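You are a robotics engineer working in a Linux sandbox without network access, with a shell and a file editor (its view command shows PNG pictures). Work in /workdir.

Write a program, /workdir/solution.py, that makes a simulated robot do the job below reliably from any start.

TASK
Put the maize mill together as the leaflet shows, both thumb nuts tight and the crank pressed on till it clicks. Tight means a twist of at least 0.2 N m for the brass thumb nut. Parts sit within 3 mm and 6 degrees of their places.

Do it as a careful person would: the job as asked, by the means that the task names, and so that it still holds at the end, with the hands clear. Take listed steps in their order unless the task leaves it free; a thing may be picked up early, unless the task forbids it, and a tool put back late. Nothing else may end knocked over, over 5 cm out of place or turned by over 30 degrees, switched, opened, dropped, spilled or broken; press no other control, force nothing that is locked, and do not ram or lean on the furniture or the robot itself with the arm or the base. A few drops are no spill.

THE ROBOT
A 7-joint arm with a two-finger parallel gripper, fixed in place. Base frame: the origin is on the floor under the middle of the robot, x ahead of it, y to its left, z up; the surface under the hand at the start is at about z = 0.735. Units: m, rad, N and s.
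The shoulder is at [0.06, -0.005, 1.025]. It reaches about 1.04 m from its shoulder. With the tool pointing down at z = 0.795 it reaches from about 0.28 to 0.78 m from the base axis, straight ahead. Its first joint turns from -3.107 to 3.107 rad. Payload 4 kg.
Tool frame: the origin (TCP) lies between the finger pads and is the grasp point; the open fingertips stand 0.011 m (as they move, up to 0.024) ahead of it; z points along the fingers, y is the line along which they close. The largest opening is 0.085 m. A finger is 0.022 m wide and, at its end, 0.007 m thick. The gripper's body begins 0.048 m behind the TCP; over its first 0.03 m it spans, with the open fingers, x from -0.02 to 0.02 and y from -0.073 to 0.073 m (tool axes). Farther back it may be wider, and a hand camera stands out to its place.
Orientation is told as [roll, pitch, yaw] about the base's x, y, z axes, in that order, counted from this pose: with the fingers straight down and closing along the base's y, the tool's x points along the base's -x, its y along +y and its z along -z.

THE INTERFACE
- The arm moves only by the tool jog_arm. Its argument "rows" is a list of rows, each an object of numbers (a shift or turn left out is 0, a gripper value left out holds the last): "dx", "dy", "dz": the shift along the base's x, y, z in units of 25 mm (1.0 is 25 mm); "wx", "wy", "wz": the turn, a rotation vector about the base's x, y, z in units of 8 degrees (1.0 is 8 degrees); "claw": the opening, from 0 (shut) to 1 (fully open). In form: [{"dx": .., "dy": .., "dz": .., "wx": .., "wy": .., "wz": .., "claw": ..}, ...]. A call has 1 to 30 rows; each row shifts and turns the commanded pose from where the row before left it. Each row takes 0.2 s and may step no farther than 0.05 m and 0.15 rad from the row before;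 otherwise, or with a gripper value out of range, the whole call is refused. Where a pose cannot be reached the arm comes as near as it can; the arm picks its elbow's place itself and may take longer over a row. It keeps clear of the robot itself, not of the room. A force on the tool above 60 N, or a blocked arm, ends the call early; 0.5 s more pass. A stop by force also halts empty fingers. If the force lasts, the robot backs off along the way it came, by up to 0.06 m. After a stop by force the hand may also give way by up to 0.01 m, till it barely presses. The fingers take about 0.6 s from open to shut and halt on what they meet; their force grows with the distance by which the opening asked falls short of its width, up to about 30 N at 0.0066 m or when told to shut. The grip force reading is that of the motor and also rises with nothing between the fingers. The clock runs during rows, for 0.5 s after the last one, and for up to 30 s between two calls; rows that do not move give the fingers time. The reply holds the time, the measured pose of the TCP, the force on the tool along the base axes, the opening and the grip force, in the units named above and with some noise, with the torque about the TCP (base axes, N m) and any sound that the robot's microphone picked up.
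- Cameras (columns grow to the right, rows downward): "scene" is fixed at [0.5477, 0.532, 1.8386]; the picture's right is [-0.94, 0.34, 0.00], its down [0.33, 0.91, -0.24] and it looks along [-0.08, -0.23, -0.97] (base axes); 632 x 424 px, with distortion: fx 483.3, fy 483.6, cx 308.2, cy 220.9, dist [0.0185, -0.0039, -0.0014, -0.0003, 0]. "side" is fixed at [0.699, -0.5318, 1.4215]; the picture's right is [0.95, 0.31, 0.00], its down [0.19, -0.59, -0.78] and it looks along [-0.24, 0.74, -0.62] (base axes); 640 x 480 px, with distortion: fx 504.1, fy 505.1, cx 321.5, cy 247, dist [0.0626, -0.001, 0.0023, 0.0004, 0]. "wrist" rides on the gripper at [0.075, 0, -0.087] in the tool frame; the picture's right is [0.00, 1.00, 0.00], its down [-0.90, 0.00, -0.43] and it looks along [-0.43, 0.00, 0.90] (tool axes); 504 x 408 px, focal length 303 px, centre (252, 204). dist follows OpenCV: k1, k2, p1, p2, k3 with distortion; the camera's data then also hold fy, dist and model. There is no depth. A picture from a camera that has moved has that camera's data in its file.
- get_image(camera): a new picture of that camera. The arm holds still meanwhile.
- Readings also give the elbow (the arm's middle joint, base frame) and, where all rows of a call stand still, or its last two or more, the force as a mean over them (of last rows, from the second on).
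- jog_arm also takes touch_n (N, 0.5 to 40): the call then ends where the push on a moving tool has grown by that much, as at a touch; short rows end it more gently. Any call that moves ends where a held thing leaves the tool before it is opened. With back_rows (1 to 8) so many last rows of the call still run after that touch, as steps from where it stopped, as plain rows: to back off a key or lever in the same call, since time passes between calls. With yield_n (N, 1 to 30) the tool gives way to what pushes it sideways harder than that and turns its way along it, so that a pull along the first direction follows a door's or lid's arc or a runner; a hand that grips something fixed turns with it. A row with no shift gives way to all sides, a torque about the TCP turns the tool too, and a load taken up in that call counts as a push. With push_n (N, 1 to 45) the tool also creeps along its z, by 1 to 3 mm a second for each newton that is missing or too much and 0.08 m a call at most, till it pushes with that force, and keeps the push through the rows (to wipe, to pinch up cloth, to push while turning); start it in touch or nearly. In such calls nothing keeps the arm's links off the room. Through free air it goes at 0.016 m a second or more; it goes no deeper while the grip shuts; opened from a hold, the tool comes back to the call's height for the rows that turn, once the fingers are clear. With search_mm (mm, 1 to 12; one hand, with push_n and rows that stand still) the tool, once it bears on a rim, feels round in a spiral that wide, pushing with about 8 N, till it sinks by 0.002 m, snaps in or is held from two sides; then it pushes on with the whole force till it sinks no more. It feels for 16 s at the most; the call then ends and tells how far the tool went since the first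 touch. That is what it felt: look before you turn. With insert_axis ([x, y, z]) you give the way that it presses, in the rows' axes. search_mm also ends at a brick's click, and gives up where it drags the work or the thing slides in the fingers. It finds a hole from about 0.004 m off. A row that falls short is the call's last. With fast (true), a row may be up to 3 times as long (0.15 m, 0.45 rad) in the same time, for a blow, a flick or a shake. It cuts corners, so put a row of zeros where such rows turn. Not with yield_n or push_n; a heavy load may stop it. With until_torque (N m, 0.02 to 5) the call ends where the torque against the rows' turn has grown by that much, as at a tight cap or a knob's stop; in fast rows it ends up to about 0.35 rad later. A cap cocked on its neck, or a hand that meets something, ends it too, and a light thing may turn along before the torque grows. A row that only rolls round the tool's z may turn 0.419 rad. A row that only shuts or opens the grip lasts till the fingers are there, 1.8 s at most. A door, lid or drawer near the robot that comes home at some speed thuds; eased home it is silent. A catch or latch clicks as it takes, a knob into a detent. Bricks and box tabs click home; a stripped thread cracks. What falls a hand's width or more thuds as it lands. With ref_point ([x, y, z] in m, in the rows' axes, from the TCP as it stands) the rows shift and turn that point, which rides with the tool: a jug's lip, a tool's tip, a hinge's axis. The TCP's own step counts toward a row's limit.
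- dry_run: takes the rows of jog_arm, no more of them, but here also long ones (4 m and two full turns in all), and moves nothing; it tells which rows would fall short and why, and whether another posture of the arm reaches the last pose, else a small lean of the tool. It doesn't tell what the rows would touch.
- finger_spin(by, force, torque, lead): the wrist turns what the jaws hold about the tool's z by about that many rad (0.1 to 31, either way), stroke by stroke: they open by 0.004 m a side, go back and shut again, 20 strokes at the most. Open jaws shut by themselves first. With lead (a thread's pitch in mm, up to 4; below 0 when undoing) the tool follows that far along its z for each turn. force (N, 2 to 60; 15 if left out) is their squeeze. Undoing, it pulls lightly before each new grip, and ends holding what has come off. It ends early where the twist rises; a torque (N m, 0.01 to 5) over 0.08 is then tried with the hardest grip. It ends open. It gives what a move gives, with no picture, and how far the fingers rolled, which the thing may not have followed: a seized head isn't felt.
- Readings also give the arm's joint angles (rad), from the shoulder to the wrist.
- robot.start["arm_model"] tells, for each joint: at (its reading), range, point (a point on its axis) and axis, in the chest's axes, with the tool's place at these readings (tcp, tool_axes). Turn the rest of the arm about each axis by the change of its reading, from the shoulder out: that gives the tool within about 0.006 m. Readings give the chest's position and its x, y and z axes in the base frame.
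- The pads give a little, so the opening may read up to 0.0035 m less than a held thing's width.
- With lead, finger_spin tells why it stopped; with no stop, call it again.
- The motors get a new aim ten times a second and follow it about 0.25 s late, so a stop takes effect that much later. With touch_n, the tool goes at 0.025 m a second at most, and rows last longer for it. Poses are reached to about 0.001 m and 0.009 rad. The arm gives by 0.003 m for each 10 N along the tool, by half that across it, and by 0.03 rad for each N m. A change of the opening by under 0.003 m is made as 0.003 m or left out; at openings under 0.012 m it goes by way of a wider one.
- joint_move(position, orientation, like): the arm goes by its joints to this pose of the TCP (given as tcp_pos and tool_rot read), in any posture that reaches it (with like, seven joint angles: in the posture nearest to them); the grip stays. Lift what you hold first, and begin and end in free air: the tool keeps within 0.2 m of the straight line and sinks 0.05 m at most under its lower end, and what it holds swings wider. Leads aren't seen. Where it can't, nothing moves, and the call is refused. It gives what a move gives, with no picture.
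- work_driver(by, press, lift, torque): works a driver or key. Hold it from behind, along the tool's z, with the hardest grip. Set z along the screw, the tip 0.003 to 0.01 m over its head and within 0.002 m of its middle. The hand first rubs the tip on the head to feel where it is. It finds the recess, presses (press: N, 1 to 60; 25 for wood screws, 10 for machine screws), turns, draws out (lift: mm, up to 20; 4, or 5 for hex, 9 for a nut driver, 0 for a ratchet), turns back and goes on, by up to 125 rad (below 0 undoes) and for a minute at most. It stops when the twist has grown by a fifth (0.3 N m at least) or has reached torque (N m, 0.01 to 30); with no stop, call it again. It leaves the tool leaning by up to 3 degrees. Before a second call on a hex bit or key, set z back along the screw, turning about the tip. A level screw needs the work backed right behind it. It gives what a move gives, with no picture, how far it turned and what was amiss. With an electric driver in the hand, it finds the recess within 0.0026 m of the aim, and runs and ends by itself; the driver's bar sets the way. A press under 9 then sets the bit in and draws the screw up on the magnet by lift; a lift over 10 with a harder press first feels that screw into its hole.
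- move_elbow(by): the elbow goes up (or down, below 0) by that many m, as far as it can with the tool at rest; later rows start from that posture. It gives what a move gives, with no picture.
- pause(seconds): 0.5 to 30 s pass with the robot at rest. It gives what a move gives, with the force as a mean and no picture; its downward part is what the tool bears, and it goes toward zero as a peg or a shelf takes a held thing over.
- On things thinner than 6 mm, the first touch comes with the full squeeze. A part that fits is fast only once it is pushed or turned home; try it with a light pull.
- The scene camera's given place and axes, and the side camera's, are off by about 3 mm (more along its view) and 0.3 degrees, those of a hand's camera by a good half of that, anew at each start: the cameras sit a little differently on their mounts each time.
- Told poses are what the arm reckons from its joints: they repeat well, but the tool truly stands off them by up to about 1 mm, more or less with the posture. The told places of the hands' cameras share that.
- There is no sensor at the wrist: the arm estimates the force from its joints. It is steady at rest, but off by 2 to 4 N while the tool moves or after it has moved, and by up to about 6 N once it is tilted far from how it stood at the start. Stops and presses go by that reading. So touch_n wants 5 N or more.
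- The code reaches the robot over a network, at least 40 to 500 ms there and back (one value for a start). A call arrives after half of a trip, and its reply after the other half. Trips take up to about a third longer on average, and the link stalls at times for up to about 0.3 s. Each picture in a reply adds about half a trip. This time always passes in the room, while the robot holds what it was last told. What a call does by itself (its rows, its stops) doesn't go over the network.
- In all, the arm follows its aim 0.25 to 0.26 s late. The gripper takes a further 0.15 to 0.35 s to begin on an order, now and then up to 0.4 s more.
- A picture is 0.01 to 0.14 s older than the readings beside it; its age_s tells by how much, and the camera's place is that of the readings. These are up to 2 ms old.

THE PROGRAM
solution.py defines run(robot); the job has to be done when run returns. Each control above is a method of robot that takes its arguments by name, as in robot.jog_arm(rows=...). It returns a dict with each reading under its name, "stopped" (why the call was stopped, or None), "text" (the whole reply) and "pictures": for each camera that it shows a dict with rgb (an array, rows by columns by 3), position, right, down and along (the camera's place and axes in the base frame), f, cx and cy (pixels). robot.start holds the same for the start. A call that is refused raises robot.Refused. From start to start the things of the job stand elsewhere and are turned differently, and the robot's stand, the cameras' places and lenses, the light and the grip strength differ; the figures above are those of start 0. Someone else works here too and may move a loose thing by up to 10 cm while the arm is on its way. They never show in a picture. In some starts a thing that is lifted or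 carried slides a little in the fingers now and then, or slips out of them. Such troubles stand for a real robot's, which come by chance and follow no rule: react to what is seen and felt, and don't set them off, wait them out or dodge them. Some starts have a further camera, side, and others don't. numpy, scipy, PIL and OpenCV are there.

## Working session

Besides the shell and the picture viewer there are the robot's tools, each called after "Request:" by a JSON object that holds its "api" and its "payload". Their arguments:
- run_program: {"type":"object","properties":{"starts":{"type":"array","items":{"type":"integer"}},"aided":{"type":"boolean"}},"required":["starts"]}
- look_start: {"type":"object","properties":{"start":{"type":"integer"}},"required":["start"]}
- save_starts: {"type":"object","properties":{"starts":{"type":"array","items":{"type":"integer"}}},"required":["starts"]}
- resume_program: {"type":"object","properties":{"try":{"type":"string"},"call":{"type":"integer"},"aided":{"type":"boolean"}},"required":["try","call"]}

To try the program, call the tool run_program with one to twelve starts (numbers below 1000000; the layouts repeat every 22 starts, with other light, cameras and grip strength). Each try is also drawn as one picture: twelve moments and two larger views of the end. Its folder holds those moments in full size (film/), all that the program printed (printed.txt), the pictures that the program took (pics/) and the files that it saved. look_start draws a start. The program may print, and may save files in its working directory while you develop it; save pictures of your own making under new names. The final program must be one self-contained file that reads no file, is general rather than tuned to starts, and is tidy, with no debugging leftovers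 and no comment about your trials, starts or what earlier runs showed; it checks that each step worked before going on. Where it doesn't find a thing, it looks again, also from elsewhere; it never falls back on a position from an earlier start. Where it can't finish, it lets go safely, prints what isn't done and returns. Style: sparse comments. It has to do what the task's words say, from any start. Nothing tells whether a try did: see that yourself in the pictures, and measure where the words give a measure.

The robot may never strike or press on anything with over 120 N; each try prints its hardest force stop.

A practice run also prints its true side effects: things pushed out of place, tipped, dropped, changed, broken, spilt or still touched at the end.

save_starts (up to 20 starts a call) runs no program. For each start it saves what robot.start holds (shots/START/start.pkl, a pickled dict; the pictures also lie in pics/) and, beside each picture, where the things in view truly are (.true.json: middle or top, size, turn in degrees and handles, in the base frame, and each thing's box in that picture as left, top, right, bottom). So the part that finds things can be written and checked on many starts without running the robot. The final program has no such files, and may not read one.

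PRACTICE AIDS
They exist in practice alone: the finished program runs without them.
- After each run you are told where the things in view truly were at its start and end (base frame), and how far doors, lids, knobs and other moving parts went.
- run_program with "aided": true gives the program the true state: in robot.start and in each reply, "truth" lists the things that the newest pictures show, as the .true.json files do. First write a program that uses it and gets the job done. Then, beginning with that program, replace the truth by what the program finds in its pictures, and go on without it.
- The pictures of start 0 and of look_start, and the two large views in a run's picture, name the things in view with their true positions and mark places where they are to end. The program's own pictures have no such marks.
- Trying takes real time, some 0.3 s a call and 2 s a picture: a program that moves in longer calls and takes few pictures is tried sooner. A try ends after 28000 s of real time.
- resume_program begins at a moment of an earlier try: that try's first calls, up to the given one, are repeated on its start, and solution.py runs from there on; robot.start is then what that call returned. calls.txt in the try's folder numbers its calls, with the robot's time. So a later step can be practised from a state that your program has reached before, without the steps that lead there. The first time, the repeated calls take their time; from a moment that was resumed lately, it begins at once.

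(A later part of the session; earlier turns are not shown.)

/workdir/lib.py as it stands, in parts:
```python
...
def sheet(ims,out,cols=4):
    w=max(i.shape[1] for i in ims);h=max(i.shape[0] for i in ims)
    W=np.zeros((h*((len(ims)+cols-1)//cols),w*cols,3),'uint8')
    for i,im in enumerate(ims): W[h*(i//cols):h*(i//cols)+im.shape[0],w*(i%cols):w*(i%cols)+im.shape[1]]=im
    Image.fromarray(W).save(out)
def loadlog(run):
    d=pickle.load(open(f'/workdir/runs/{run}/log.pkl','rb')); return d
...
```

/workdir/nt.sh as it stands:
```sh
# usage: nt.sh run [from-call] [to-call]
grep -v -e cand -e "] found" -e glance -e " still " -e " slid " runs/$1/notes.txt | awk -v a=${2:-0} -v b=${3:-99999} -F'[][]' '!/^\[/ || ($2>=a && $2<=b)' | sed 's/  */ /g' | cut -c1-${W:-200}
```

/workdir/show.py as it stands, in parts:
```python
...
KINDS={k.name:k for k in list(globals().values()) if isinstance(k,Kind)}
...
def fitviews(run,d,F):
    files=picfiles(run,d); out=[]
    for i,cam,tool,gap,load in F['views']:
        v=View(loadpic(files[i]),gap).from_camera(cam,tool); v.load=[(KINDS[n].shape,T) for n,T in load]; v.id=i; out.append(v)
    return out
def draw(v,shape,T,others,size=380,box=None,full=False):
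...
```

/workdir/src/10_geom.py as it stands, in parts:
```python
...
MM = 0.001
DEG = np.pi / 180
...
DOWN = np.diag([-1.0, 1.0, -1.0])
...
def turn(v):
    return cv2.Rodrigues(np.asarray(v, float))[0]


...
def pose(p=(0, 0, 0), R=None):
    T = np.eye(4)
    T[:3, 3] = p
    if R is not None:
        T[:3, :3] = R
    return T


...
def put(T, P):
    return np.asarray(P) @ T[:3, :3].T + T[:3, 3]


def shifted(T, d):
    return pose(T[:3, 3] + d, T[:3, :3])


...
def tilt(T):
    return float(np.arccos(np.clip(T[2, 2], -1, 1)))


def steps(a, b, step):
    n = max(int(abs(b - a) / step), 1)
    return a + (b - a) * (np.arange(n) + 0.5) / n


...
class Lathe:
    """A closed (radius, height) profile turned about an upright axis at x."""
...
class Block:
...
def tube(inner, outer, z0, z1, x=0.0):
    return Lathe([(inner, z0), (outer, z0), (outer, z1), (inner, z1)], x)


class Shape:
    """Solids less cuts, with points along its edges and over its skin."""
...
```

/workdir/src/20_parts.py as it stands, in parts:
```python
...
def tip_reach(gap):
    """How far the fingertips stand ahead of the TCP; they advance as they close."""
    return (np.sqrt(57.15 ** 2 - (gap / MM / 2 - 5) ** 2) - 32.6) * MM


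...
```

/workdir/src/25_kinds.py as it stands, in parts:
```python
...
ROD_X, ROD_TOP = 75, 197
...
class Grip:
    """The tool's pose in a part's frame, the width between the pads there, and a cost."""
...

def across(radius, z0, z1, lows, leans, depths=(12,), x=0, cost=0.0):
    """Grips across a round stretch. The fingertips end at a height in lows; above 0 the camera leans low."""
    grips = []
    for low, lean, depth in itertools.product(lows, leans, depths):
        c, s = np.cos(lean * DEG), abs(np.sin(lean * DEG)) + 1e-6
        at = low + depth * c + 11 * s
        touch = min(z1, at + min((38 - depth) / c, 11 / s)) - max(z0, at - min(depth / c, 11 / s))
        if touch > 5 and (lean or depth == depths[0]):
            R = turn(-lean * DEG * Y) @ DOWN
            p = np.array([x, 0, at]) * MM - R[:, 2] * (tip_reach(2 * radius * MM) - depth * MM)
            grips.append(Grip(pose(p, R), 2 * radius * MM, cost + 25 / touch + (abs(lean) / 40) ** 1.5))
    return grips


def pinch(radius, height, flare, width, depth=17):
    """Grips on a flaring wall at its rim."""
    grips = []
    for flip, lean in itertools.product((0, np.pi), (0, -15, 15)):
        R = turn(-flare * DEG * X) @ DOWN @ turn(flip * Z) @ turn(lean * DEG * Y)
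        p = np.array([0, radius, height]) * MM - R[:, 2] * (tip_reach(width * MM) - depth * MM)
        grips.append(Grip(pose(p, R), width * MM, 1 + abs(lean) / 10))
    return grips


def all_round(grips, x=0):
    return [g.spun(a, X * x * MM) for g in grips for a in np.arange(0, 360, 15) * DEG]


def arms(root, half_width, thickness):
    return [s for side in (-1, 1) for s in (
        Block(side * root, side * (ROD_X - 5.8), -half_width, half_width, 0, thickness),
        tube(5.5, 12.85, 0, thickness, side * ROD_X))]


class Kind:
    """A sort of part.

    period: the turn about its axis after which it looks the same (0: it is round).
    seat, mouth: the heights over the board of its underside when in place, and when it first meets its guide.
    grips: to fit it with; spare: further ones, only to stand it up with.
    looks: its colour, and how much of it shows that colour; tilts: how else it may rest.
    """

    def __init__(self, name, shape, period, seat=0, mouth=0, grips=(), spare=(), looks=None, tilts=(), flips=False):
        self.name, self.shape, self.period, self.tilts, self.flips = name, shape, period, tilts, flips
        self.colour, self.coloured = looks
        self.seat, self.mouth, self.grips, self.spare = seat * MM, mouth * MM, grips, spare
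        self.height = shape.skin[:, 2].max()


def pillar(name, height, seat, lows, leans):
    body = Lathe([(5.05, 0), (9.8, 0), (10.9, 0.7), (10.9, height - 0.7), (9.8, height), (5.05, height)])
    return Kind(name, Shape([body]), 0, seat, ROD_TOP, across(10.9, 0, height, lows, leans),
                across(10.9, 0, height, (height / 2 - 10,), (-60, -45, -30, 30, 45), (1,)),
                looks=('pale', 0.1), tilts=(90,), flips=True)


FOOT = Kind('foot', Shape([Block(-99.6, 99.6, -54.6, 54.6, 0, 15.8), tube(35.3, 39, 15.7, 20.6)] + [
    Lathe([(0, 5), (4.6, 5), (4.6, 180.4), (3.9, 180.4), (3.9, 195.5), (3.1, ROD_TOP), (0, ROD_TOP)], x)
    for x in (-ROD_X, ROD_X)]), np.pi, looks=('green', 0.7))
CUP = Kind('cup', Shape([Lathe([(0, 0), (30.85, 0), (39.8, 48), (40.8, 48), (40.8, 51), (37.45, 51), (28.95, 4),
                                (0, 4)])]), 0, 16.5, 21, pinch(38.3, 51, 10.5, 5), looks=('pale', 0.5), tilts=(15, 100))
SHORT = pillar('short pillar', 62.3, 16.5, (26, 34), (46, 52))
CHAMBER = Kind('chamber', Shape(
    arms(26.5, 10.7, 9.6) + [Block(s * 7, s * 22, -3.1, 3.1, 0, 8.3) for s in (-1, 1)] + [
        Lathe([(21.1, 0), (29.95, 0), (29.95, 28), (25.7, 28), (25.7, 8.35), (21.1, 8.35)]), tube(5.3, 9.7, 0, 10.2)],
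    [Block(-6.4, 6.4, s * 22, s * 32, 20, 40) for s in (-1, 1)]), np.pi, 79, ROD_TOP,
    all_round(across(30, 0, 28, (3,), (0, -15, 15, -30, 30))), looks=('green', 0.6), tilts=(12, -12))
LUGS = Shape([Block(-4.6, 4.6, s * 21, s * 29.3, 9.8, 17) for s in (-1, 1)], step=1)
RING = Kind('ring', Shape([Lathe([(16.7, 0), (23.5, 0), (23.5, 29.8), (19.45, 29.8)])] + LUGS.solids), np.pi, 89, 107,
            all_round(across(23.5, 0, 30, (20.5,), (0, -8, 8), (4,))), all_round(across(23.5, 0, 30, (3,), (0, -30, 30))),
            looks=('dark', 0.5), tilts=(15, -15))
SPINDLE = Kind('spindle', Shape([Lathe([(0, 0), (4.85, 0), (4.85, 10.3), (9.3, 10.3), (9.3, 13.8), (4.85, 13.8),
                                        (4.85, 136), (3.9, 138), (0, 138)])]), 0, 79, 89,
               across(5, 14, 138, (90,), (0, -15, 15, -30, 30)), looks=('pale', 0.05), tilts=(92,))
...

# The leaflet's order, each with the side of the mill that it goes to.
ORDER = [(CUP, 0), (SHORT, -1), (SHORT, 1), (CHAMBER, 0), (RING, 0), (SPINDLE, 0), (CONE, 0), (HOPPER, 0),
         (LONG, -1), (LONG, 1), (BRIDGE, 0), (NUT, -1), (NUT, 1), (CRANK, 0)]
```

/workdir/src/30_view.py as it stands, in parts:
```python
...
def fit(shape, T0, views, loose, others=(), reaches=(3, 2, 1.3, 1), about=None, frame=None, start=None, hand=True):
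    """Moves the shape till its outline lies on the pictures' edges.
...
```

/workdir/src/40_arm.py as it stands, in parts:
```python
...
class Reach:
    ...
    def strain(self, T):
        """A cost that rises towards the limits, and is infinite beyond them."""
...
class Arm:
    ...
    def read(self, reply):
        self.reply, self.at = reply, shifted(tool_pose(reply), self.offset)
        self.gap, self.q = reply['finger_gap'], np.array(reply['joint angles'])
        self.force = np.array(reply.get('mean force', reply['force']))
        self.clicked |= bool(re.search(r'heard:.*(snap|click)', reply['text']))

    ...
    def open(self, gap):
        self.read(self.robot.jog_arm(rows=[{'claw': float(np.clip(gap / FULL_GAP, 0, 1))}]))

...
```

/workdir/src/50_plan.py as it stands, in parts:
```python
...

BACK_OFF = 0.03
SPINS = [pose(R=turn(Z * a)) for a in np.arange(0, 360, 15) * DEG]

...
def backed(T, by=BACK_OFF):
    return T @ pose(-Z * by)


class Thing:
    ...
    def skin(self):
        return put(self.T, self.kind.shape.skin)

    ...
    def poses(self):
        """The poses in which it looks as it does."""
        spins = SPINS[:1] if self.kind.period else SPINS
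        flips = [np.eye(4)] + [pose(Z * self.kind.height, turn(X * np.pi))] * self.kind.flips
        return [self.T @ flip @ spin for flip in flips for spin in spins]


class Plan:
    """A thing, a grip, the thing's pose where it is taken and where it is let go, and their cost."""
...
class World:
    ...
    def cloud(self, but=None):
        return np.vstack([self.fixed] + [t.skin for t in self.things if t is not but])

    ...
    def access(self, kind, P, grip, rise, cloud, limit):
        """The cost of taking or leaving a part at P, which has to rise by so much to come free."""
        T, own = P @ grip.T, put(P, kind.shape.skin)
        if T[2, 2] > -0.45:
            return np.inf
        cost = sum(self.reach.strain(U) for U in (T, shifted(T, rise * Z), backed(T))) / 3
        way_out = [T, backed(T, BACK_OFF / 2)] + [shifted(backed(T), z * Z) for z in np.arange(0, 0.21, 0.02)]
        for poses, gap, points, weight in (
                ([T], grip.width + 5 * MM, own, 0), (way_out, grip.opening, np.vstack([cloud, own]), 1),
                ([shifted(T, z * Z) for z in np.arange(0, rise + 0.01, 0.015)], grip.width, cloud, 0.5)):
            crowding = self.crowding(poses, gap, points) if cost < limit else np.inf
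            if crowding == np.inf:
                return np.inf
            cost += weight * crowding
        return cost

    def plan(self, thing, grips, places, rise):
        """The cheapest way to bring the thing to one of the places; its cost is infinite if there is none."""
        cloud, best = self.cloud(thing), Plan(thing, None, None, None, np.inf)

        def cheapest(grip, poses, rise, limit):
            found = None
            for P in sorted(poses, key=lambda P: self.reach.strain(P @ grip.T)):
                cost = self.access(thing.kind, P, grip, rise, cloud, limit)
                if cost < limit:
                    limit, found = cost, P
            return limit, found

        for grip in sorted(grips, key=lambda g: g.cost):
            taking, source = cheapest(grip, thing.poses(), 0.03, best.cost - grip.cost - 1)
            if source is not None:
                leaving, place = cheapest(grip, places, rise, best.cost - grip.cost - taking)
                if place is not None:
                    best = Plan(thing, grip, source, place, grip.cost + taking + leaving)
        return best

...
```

View /workdir/v/a.png

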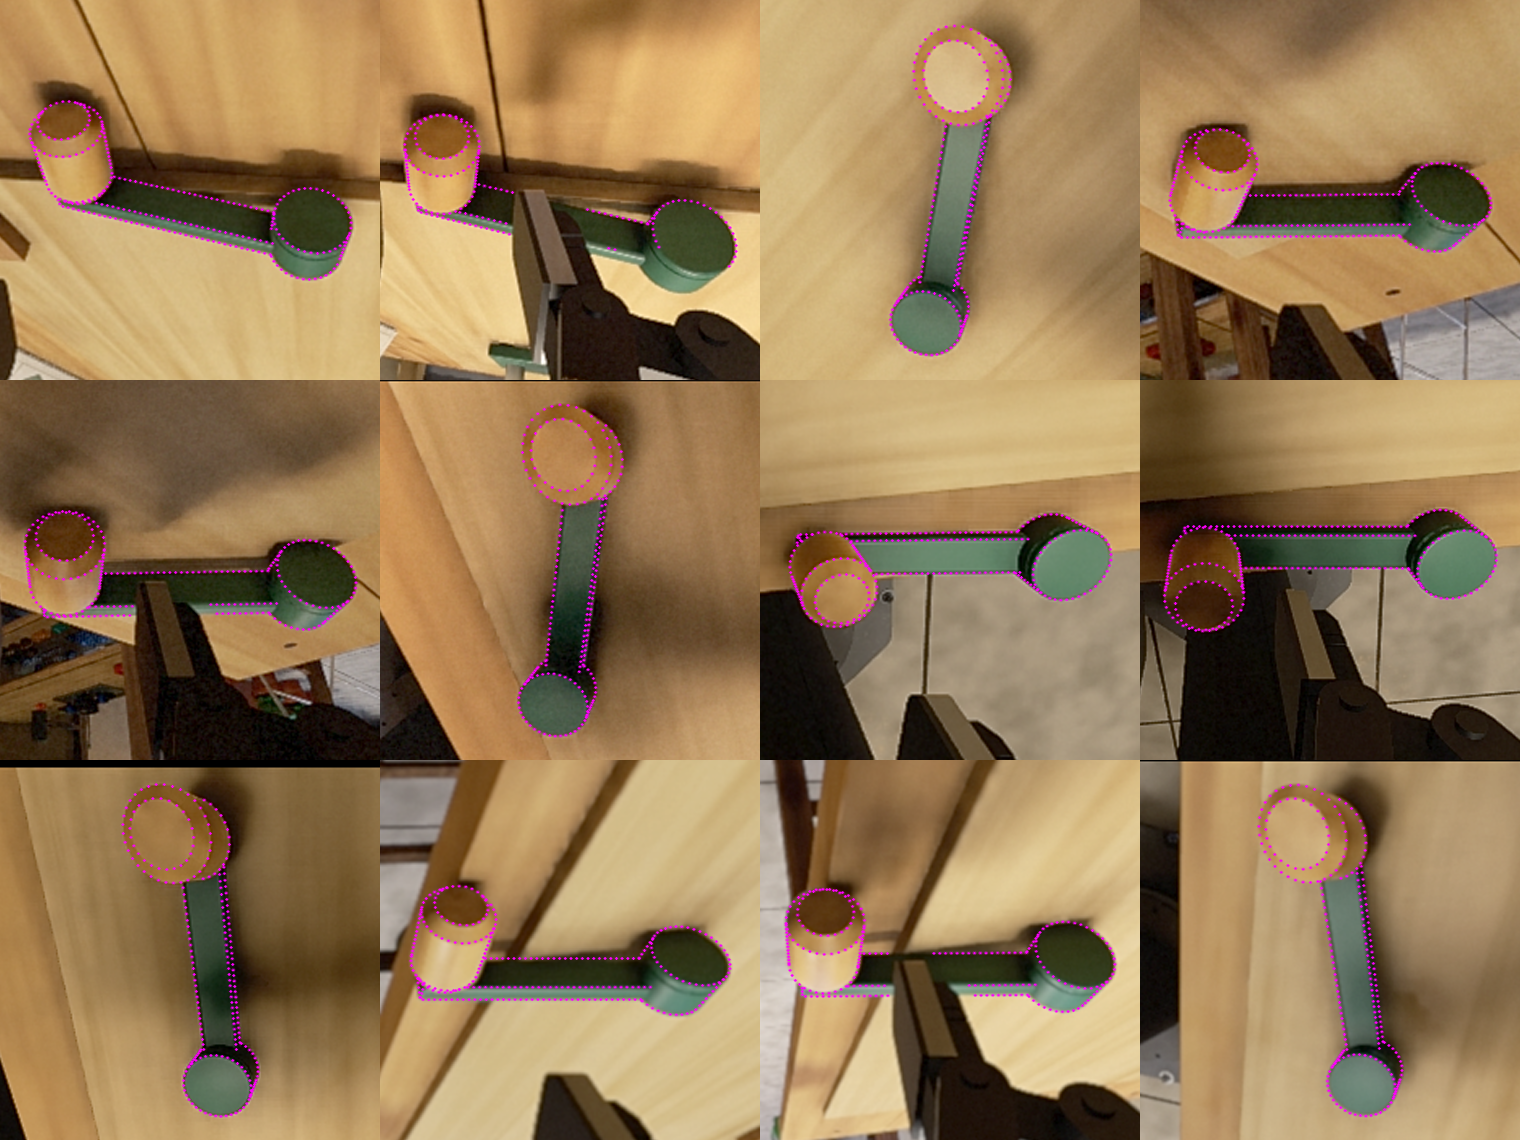

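View /workdir/v/b.png

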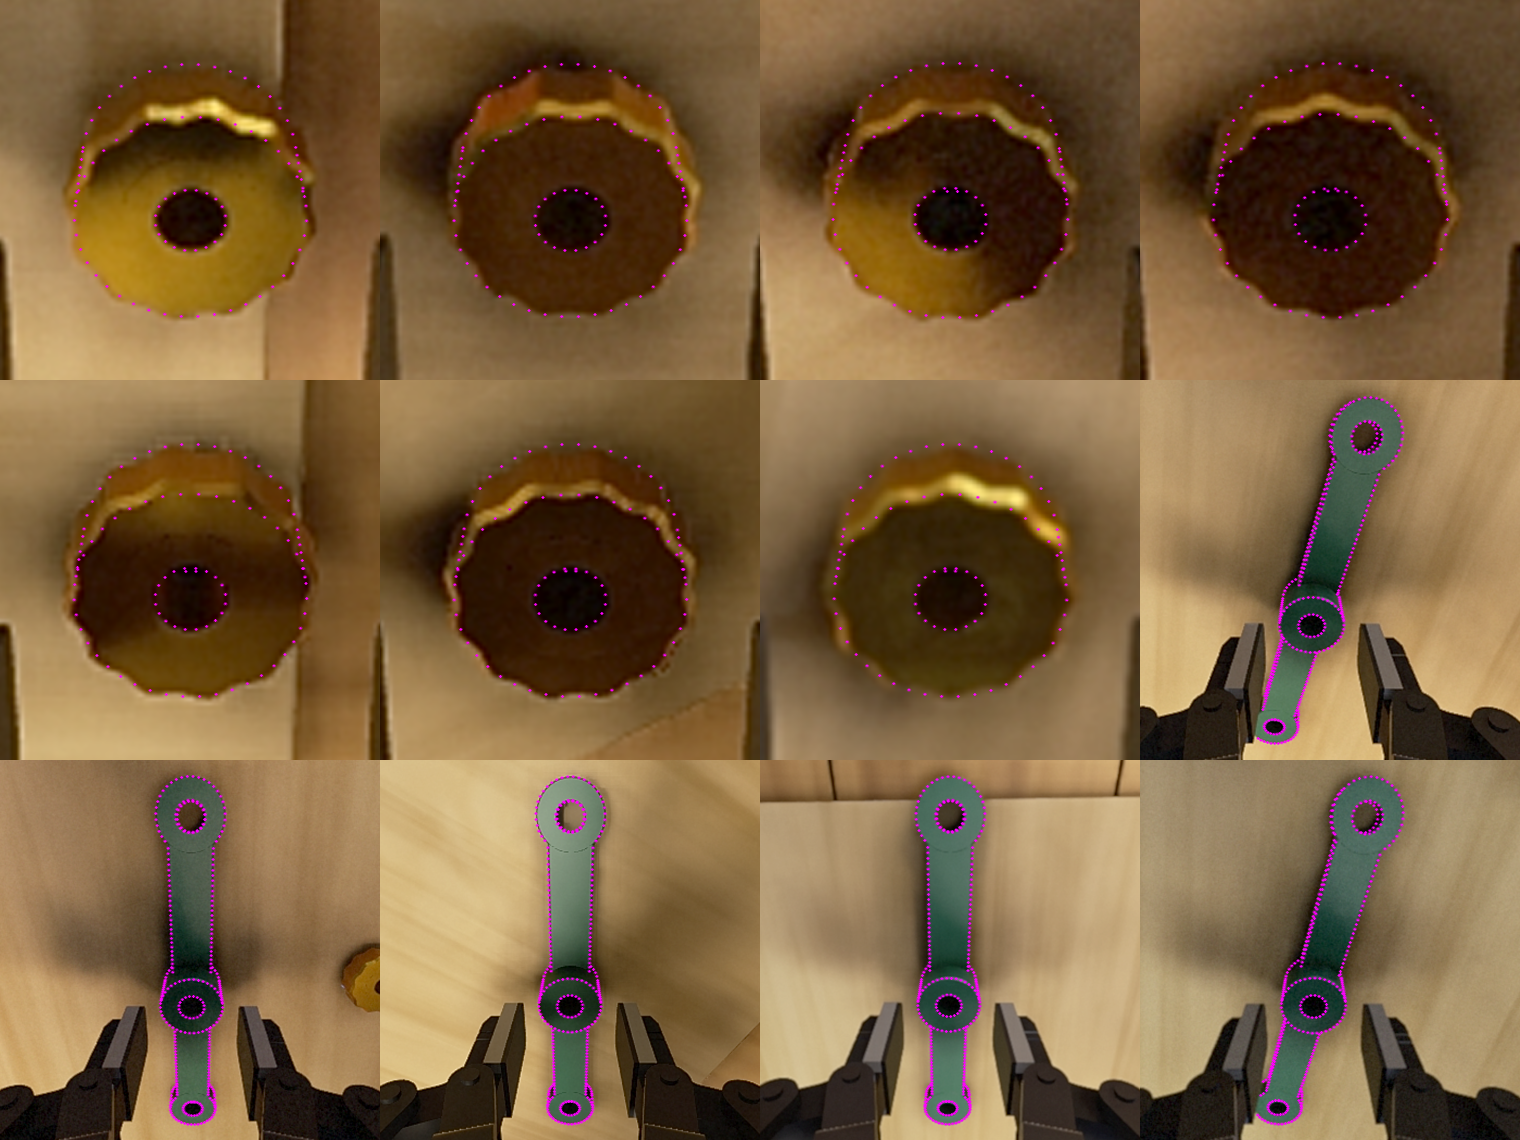

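```bash
cd /workdir; grep -h -E 'SEATED (hopper|ring|chamber|cup)' runs/010_start{44,45,47,49,50,51,52,54,55}/notes.txt | sed 's/  */ /g' | cut -d']' -f2 | cut -c9- | paste - - - - ; a=$(grep 'STEP 7 ' runs/010_start49/notes.txt | awk -F'[][]' '{print $2}'); W=150 sh nt.sh 010_start49 $a $((a+42)); python - <<'E'
from lib import *
for s in (44,45,47,49,50,51,52,54,55):
    d=loadlog(f'010_start{s}'); st=d['states'][max(d['states'])]; th={n:T for n,T,f in st['things']}
    print(s,'foot',(th['foot'][:2,3]/MM).round(1),*[f"{k} {((th[k]-th['foot'])[:2,3]/MM).round(1)}" for k in ('cup','chamber','ring','hopper')])
E
```

```text
cup 0.67 [0.04 0.02 0.02	chamber 0.64 [-0.58 0.24 0.46	ring 0.62 [ 0.99 -0.03 0.05	hopper 0.62 [-0.86 0.42 -0.63
cup 0.76 [-0.44 0.06 0.08	chamber 0.70 [ 0.36 -0.11 0.19	ring 0.70 [ 0.7 -0.91 0.28	hopper 0.73 [ 0.25 0.9 -0.23
cup 0.77 [0.32 0.15 0.44	chamber 0.71 [-0.18 0.55 -0.08	ring 0.70 [ 0.43 -0.4 -0.3 	hopper 0.73 [-0.37 0.96 -0.08
cup 0.76 [-0.47 -0.13 0.55	chamber 0.72 [-0.45 0.24 0.5 	ring 0.73 [ 0.57 -1.01 0.27	hopper 0.74 [-0.51 -2.25 -0.45
cup 0.73 [0.42 0.46 0.57	chamber 0.72 [-0.05 0.51 0.03	ring 0.68 [ 0.67 -0.77 0.03	hopper 0.72 [-0.58 0.88 -0.42
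cup 0.75 [ 0.14 0.14 -0.31	chamber 0.73 [-0.12 -0.45 0.24	ring 0.71 [ 0.56 -0.16 0.25	hopper 0.73 [-0.8 0.26 -0.51
cup 0.73 [0.37 0.53 0.4 	chamber 0.71 [ 0.09 -0.71 -0.24	ring 0.74 [ 0.85 -0.64 0.65	hopper 0.76 [ 0.92 -0.14 0.34
cup 0.72 [ 0.14 -0.23 0.11	chamber 0.68 [0.42 0.29 0.47	ring 0.68 [ 0.21 -0.81 -0.1 	hopper 0.66 [-1.12 -0.15 -0.59
cup 0.71 [-0.82 -1. 0.47	chamber 0.67 [-0.2 -0.34 0.17	ring 0.66 [-0.56 -0.59 0.04	hopper 0.67 [-0.3 0.14 -0.65
[321] STEP 7 clock 514.30 cpu 67.44
[321] PLAN hopper 0 True 2.91 lean 32.20 from [ 0.64 -0.23 0.77] 0.00
[327] #115 measure hopper 0.73 [0.79 0.68] 1063 moved [0.25 0.26 0.05 0.27 0.18 0.01]
[327] #116 flat hopper 0.73 [0.79 0.68] 1065 moved [ 0.33 0.11 0.08 0.16 0.09 -0.01]
[331] settled 1 [-0.24 -0.2 -0.77] [-1.72 1.91 -5.02]
[332] #117 measure hopper 0.70 [0.77 0.68 0.65] 1531 moved [-0.05 0.15 -0.01 0.09 0.2 0.07]
[332] #118 flat hopper 0.70 [0.77 0.68 0.65] 1533 moved [ 0.06 0.04 -0. 0. 0.09 -0.07]
[334] settled 1 [ 0.14 0.18 -0.24] [0. 0. 0.]
[335] gripped hopper 3.50 5.00 33.90 [2.41 1.27 1.96]
[337] #121 hold hopper 0.54 [0.56] 366 moved [-0.14 0.25 -0.09 0.19 -0.07 0.22]
[344] #124 hold hopper 0.62 [0.64 0.61 0.63] 1092 moved [ 0.12 -0.11 -0.24 0.52 0.04 -0.01]
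[346] #127 hold hopper 0.62 [0.64 0.62] 726 moved [ 0.02 -0.06 -0.06 0.18 0.01 -0.04]
[346] #128 mill foot 0.77 [0.91 0.72 0.83 0.66] 2121 moved [-1.04 0.3 0.1 0.03 0.13 0.07]
[346] #129 mill ring 0.70 [0.7 0.76 0.74 0.48] 567 moved [ 0.22 -0.03 -0.16 -0.54 0.15 0.18]
[348] settled 2 [-0.36 -0.04 -0.16] [-2.91 1.99 -4.14]
[349] sink 113.00 True 113.36 [-0.1 1.7 0.1] [-0.36 0.15 -0.41] 3.50
[350] sink 112.00 True 111.76 [-0.3 0.8 -0.5] [-0.08 0.02 -0.31] 3.50
[351] halted stopped in row 9: the force on the tool changed by [0.2 0.2 2.3] [-1.11 0.56 -0.89 2.01 -0.15 0.52 -0.29] [-0.75 0.76 6.55]
[351] sink 99.00 False 107.07 [0.2 0.2 2.3] [-0.12 0.05 -0.23] 3.50
[362] #130 mill foot 0.72 [0.68 0.79 0.71] 1771 moved [ 0.02 0.27 -0.03 0.05 0.06 -0.01]
[362] #131 mill hopper 0.74 [0.73 0.81 0.69] 1236 moved [ 1.94 1.26 -0.46 0.23 0.26 0.03]
[362] SEATED hopper 0.74 [-0.51 -2.25 -0.45] [-0.06 -0.24 0.03]
[363] STEP 8 clock 574.30 cpu 71.33
[363] PLAN long pillar -1 True 4.66 lean 0.26 from [0.55 0.22 0.79] 0.00
44 foot [471.5 283.2] cup [-0.  0.] chamber [0.7 0.2] ring [1.  0.4] hopper [ 1.  -0.1]
45 foot [510.6 136.1] cup [-0.4  0. ] chamber [ 0.3 -0.2] ring [ 0.7 -0.5] hopper [-0.2 -0.9]
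47 foot [579.3  85.8] cup [-0.2 -0.3] chamber [-0.6  0.3] ring [ 1.  -0.2] hopper [ 0.5 -1. ]
49 foot [534.5 -13.2] cup [-0.2  0.4] chamber [-0.3  0.6] ring [1.2 0.6] hopper [2.1 1.2]
50 foot [468.2  21.8] cup [-0.1 -0.6] chamber [ 0.6 -0.3] ring [ 1.4 -0.2] hopper [ 0.6 -0.9]
51 foot [396.1 385.7] cup [ 0.2 -0.1] chamber [-0.5 -0.4] ring [-0.2  0.5] hopper [-0.2 -0.7]
52 foot [440.8 417.5] cup [ 0.7 -0.1] chamber [-1.1 -0.7] ring [-0.5  0.8] hopper [-0.7  0.1]
54 foot [452.6 409.6] cup [-0.1 -0.2] chamber [ 0.2 -0.5] ring [0.5 1. ] hopper [1.1 0.2]
55 foot [447.7 477.5] cup [1.2 0.5] chamber [0.2 0.2] ring [0.7 0. ] hopper [ 0.4 -0.1]
```

```bash
cd /workdir; cat t_find.py truth.py; python - <<'E'
import json
t=json.load(open('shots/2/pics/000_scene.true.json')); t=t if isinstance(t,list) else list(t.values())[0]
print([(x.get('name'),x.get('middle')) for x in t][:5] if isinstance(t,list) else t)
E
```

```text
from truth import *
import lib
verbose='-v' in sys.argv
if verbose: lib.note=lambda *a: print(*[f'{x:.2f}' if isinstance(x,float) else x.round() if isinstance(x,np.ndarray) else x for x in a])
for run in [a for a in sys.argv[1:] if a[0]!='-']:
    s=int(run.split('start')[1]); vs=runviews(run,11); t=time.time()
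    B=find_board(vs+[runscene(run)]); f=fit(BOARD,B,vs,[10,10,2,.1,.1,2],reaches=(8,5,3,2,1.3,1)); B=f.T
    L=inv(B)@find_leaflet(vs+[runscene(run)],B)
    wanted=[FOOT]+[STAND if k is SPINDLE else k for k,_ in ORDER]
    got=find_parts(vs,wanted,B,B,.56,.27); tp=true_parts(s); out=[]
    for kind,T,m in got:
        k2=SPINDLE if kind is STAND else kind
        d,x=min([(norm(put(T,kind.shape.middle)-cc),x) for k,cc,x in tp if k is k2] or [(9,dict(tilt=0))],key=lambda a:a[0])
        tl=tilt(T)/DEG; e=min(abs(tl-x['tilt']),abs(180-tl-x['tilt']) if kind.flips else 99)
        if d>.004 or e>4 or m<.62 or verbose: out.append(f"{kind.name} m{m:.2f} d{d/MM:.0f} t{tl:.0f}/{x['tilt']};")
    print('==',run,len(got),'missing',[k.name for k in set(wanted) if wanted.count(k)>sum(g[0] is k for g in got)],'leaflet',L[:2,3].round(2),round(heading(L[:,0])/DEG),f'{time.time()-t:.0f}s',*out,flush=True)
from lib import *
from summ import things
def true_board(s):
    t=things(s%22)+(things(s%22+22) if s%22<18 else []); sp=[x for x in t if 'spindle' in x['name']]
    b=[x for x in t if 'board' in x['name']]
    b=b[0] if b else dict(yaw=sp[0]['yaw'],centre=np.array(sp[0]['centre'])-turn(Z*sp[0]['yaw']*DEG)@[.385,.125,0])
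    return pose([*b['centre'][:2],.744],turn(Z*b['yaw']*DEG))
NAMES={'mill foot':FOOT,'enamel meal cup':CUP,'mill chamber':CHAMBER,'grinding ring':RING,'mill spindle':SPINDLE,'grinding cone':CONE,'mill hopper':HOPPER,'mill bridge':BRIDGE,'short mill pillar':SHORT,'long mill pillar':LONG,'mill crank':CRANK,'brass thumb nut':NUT}
def true_parts(s):
    out={}
    for x in things(s%22)+(things(s%22+22) if s%22<18 else []):
        if x['name'] in NAMES: out[x['name'],tuple(np.round(x['centre'],2))]=x
    res=[]
    for x in out.values():
        if not any(k is NAMES[x['name']] and norm(c-x['centre'])<.005 for k,c,_ in res): res.append((NAMES[x['name']],np.array(x['centre']),x))
    return res
0.0
```

```bash
cd /workdir; python - <<'E'
p='src/25_kinds.py'; s=open(p).read()
a=s.index("def across("); b=s.index("def pinch(")
s=s[:a]+'''def crossing(radius, z0, z1, x, at, lean, depth):
    """A grip on a round stretch, if it touches enough: the fingers cross its axis at a height and go on by depth.

    With a lean above 0 the camera is on the hand's lower side.
    """
    R = turn(-lean * DEG * Y) @ DOWN
    axis = np.outer(steps(z0, z1, 0.5) - at, R[2])
    touch = ((np.abs(axis[:, 0]) < 11) & (np.abs(axis[:, 2] - depth + 19) < 19)).sum() / 2
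    p = np.array([x, 0, at]) * MM - R[:, 2] * (tip_reach(2 * radius * MM) - depth * MM)
    return [Grip(pose(p, R), 2 * radius * MM, 25 / touch)] if touch > 5 else []


def across(radius, z0, z1, lows, leans, depths=(12,), x=0):
    """Grips for a standing part, with the fingertips ending at a height in lows."""
    return [grip for low, lean, depth in itertools.product(lows, leans, depths) for grip in crossing(
        radius, z0, z1, x, low + depth * np.cos(lean * DEG) + 11 * abs(np.sin(lean * DEG)), lean, depth)]


def beside(radius, z0, z1, heights, past, leans, x=0):
    """Grips for a lying part, with the fingertips ending so far past its axis."""
    return [grip for at, lean in itertools.product(heights, leans) for grip in crossing(
        radius, z0, z1, x, at, lean, (past - 11 * abs(np.cos(lean * DEG))) / abs(np.sin(lean * DEG)))]


def either_way(least, most):
    return sorted({side * lean for lean in range(least, most + 1, 15) for side in (-1, 1)})


'''+s[b:]
s=s.replace("itertools.product((0, np.pi), (0, -15, 15)):","itertools.product((0, np.pi), either_way(0, 30)):")
a=s.index("class Kind:")
s=s[:a]+'''class Kind:
    """A sort of part.

    period: the turn about its axis after which it looks the same (0: it is round).
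    seat, mouth: the heights over the board of its underside when in place, and when it first meets its guide.
    grips: to fit it with; spare: further ones, only to move it to a better place with.
    looks: its colour, and how much of it shows that colour.
    lying, leaning: the tilts at which it lies on its side, and leans on the board's edge.
    """

    def __init__(self, name, shape, period, seat=0, mouth=0, grips=(), spare=(), looks=None, lying=(), leaning=(),
                 flips=False):
        self.name, self.shape, self.period, self.flips = name, shape, period, flips
        self.seat, self.mouth, self.grips, self.spare = seat * MM, mouth * MM, grips, spare
        self.colour, self.coloured = looks
        self.lying, self.leaning = lying, leaning
        self.height = shape.skin[:, 2].max()


def pillar(name, height, seat, lows, leans):
    body = Lathe([(5.05, 0), (9.8, 0), (10.9, 0.7), (10.9, height - 0.7), (9.8, height), (5.05, height)])
    return Kind(name, Shape([body]), 0, seat, ROD_TOP, across(10.9, 0, height, lows, leans),
                across(10.9, 0, height, (height - 36, height - 22), either_way(0, 45))
                + beside(10.9, 0, height, (height / 2, height - 16), 8.4, either_way(30, 90)),
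                looks=('pale', 0.1), lying=(90,), flips=True)


FOOT = Kind('foot', Shape([Block(-99.6, 99.6, -54.6, 54.6, 0, 15.8), tube(35.3, 39, 15.7, 20.6)] + [
    Lathe([(0, 5), (4.6, 5), (4.6, 180.4), (3.9, 180.4), (3.9, 195.5), (3.1, ROD_TOP), (0, ROD_TOP)], x)
    for x in (-ROD_X, ROD_X)]), np.pi, looks=('green', 0.7))
CUP = Kind('cup', Shape([Lathe([(0, 0), (30.85, 0), (39.8, 48), (40.8, 48), (40.8, 51), (37.45, 51), (28.95, 4),
                                (0, 4)])]), 0, 16.5, 21, pinch(38.3, 51, 10.5, 5), looks=('pale', 0.5), leaning=(15,))
SHORT = pillar('short pillar', 62.3, 16.5, (26, 34), (46, 52))
CHAMBER = Kind('chamber', Shape(
    arms(26.5, 10.7, 9.6) + [Block(s * 7, s * 22, -3.1, 3.1, 0, 8.3) for s in (-1, 1)] + [
        Lathe([(21.1, 0), (29.95, 0), (29.95, 28), (25.7, 28), (25.7, 8.35), (21.1, 8.35)]), tube(5.3, 9.7, 0, 10.2)],
    [Block(-6.4, 6.4, s * 22, s * 32, 20, 40) for s in (-1, 1)]), np.pi, 79, ROD_TOP,
    all_round(across(30, 0, 28, (3,), either_way(0, 30))), all_round(across(30, 0, 28, (6, 13), either_way(0, 45))),
    looks=('green', 0.6), leaning=(12, -12))
LUGS = Shape([Block(-4.6, 4.6, s * 21, s * 29.3, 9.8, 17) for s in (-1, 1)], step=1)
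RING = Kind('ring', Shape([Lathe([(16.7, 0), (23.5, 0), (23.5, 29.8), (19.45, 29.8)])] + LUGS.solids), np.pi, 89, 107,
            all_round(across(23.5, 0, 30, (20.5,), (0, -8, 8), (4,))),
            all_round(across(23.5, 0, 30, (3, 10), either_way(0, 45)) + beside(23.5, 0, 30, (15, 28), 10, either_way(45, 90))),
            looks=('dark', 0.5), lying=(90, -90), leaning=(15, -15))
SPINDLE = Kind('spindle', Shape([Lathe([(0, 0), (4.85, 0), (4.85, 10.3), (9.3, 10.3), (9.3, 13.8), (4.85, 13.8),
                                        (4.85, 136), (3.9, 138), (0, 138)])]), 0, 79, 89,
               across(5, 14, 138, (90,), either_way(0, 30)) + beside(5, 14, 138, (75,), 5, (35, 45, 55)),
               beside(5, 14, 138, (65,), 5, either_way(45, 135)), looks=('pale', 0.05), lying=(92,))
HOLDER = Kind('holder', Shape([Block(-16, 16, -16, 16, 0, 10)]), np.pi / 2, looks=('dark', 0.1))
STAND = Kind('spindle in its holder', Shape(SPINDLE.shape.solids + HOLDER.shape.solids), np.pi / 2, looks=('dark', 0.1))
CONE = Kind('cone', Shape([Lathe([(5.3, 0), (14.95, 0), (11.1, 23.6), (9, 23.6), (9, 49.5), (5.3, 49.5)])]), 0, 93, 217,
            across(10.5, 25, 50, (28, 31), (35, 42, 48)),
            across(10.5, 25, 50, (26,), either_way(0, 45)) + beside(10.5, 25, 50, (33, 38), 7.5, either_way(30, 120)),
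            looks=('dark', 0.5), lying=(97,))
HOPPER = Kind('hopper', Shape([Lathe([(25.1, 0), (28.8, 0), (28.8, 18.7), (52.1, 56.1), (51.9, 56.5), (49.2, 56.5),
                                      (25.1, 18.7)])]), 0, 107, 119, pinch(50.2, 56.5, 32.2, 5),
              looks=('pale', 0.3), leaning=(10,))
LONG = pillar('long pillar', 82.3, 89, (46, 56), (*either_way(0, 30), 46))
BRIDGE = Kind('bridge', Shape(arms(6.4, 8.7, 9.9) + [tube(5.5, 13.6, 0, 22)]), np.pi, 171, 217,
              all_round(across(13.2, 0, 22, (3,), either_way(0, 30))),
              all_round(across(13.2, 0, 22, (6, 12), either_way(0, 45)) + beside(13.2, 0, 22, (18, 23), 10, either_way(30, 105))),
              looks=('green', 0.6), lying=(90, -90))
NUT = Kind('nut', Shape([tube(4.05, 13.6, 0, 14.1)]), 0, 181, ROD_TOP, across(13.6, 0, 14, (2.5,), (0,)),
           across(13.6, 0, 14, (2.5, 5), either_way(0, 45), (2, 8)) + beside(13.6, 0, 14, (7,), 10, either_way(45, 90)),
           looks=('brass', 0.4), lying=(90,), leaning=(25, 50), flips=True)
KNOB_X = 81.8
CRANK = Kind('crank', Shape([
    Lathe([(5.8, 0), (12.6, 0), (12.6, 17.7), (0, 17.7), (0, 14), (5.8, 14)]), Block(8, 88.9, -6.2, 6.2, 0.2, 7.8),
    Lathe([(0, 7.8), (8.5, 7.8), (11.4, 13), (11.4, 37.6), (8, 41.8), (0, 41.8)], KNOB_X)], crease=0.03), 2 * np.pi, 203, 217,
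    all_round(across(12.8, 0, 17.7, (2,), either_way(0, 15))),
    all_round(across(11.4, 13, 37.6, (12,), either_way(0, 45), x=KNOB_X)
              + beside(11.4, 13, 37.6, (22, 28), 8.9, either_way(30, 120), KNOB_X), KNOB_X)
    + all_round(across(12.8, 0, 17.7, (2,), either_way(30, 45)) + beside(12.8, 0, 17.7, (20,), 10, either_way(60, 105))),
    looks=('green', 0.4), lying=(90.5, -90.5))

'''+s[s.index("# The leaflet's order"):]
open(p,'w').write(s)

p='src/50_plan.py'; s=open(p).read()
s=s.replace("""        T, own = P @ grip.T, put(P, kind.shape.skin)
        if T[2, 2] > -0.45:
            return np.inf
        cost = sum(self.reach.strain(U) for U in (T, shifted(T, rise * Z), backed(T))) / 3
""","""        T, own = P @ grip.T, put(P, kind.shape.skin)
        lean = (np.pi - tilt(T)) / DEG
        if lean > MOST_LEAN:
            return np.inf
        cost = (lean / 40) ** 1.5 / 2 + sum(self.reach.strain(U) for U in (T, shifted(T, rise * Z), backed(T))) / 3
""")
s=s.replace("""            found = None
            for P in sorted(poses, key=lambda P: self.reach.strain(P @ grip.T)):
""","""            found, poses = None, [P for P in poses if np.pi - tilt(P @ grip.T) < MOST_LEAN * DEG]
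            for P in sorted(poses, key=lambda P: self.reach.strain(P @ grip.T)) if limit > 0 else ():
""")
s=s.replace("BACK_OFF = 0.03\n","BACK_OFF, MOST_LEAN = 0.03, 63\n")
s=s.replace("""        cloud, best = self.cloud(thing), Plan(thing, None, None, None, np.inf)
""","""        cloud, sources, best = self.cloud(thing), thing.poses(), Plan(thing, None, None, None, np.inf)
""").replace("cheapest(grip, thing.poses(), 0.03,","cheapest(grip, sources, 0.03,")
open(p,'w').write(s)
E
cat > t_null.py <<'E'
from show import *
import collections
D=collections.defaultdict(list)
for s in (44,45,47,49,50,51,52,54,55):
    run=f'010_start{s}'; d=loadlog(run); Fs=d['fits']
    # the inspect fits are the last 'mill' fits before each STEP
    notes=open(f'runs/{run}/notes.txt').read().split('\n'); idx=[int(notes[i-1].split('#')[1].split()[0]) for i,l in enumerate(notes) if 'SEATED' in l]
    for step,n in enumerate(idx):
        if step+1>=len(ORDER) or step>=len(idx): continue
        F=Fs[n]; vs=fitviews(run,d,F); foot=[T for k,T in F['others'] if k=='foot'][0]
        others=[(KINDS[k].shape,T) for k,T in F['others']]+[(KINDS[F['kind']].shape,F['T'])]
        kind,side=ORDER[step+1]
        if side: kind,side=(kind,side)
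        f=fit(kind.shape,foot@pose([side*ROD_X*MM,0,kind.seat]),vs,[2,2,3,2,2,3],others,(4,3,2,1.3,1),about=0*X)
        if f.count>60: D[kind.name].append(round(f.score,2))
for k,v in D.items(): print(k,sorted(map(float,v)))
E
python t_null.py
```

```text
short pillar [0.09, 0.1, 0.1, 0.11, 0.12, 0.13, 0.19, 0.22, 0.25, 0.25, 0.25, 0.29, 0.31, 0.32, 0.38, 0.39, 0.39, 0.43]
chamber [0.17, 0.17, 0.18, 0.18, 0.18, 0.19, 0.22, 0.22, 0.23]
ring [0.3, 0.33, 0.33, 0.33, 0.34, 0.34, 0.37, 0.4, 0.41]
spindle [0.3, 0.31, 0.31, 0.31, 0.31, 0.32, 0.32, 0.32, 0.34]
cone [0.29, 0.3, 0.32, 0.35, 0.36, 0.36, 0.36, 0.38, 0.38]
hopper [0.15, 0.17, 0.18, 0.19, 0.2, 0.21, 0.22, 0.22, 0.22]
long pillar [0.08, 0.11, 0.11, 0.12, 0.12, 0.15, 0.15, 0.17, 0.18, 0.19, 0.25, 0.26, 0.31, 0.45]
bridge [0.14, 0.15, 0.18, 0.19, 0.19, 0.19, 0.19, 0.19, 0.22]
nut [0.22, 0.22, 0.24, 0.24, 0.24, 0.26, 0.28, 0.29, 0.29, 0.3, 0.37]
crank [0.16, 0.16, 0.16, 0.16, 0.16, 0.16, 0.18, 0.19]
```

```bash
cd /workdir; for s in 44 49; do grep -E 'mill cone' runs/010_start$s/notes.txt | sed 's/  */ /g' | cut -c1-60; done; python - <<'E'
from show import *
ims=[]
for run in ('010_start44','010_start49'):
    d=loadlog(run); f=[f for f in d['fits'] if f['kind']=='cone' and f['label']=='mill'][-1]
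    vs=fitviews(run,d,f)
    for v in vs: ims.append(draw(v,CONE.shape,f['T'],[(KINDS[k].shape,T) for k,T in f['others']]))
    f=[f for f in d['fits'] if f['kind']=='cone' and f['label']=='measure'][-1]
    ims.append(draw(fitviews(run,d,f)[0],CONE.shape,f['T'],[]))
sheet(ims,'v/a.png',4)
E
```

```text
[306] #114 mill cone 0.48 [0.46 0.52 0.49] 327 moved [ 0.14 
[320] #114 mill cone 0.42 [0.43 0.41 0.45] 313 moved [ 1.08 
```

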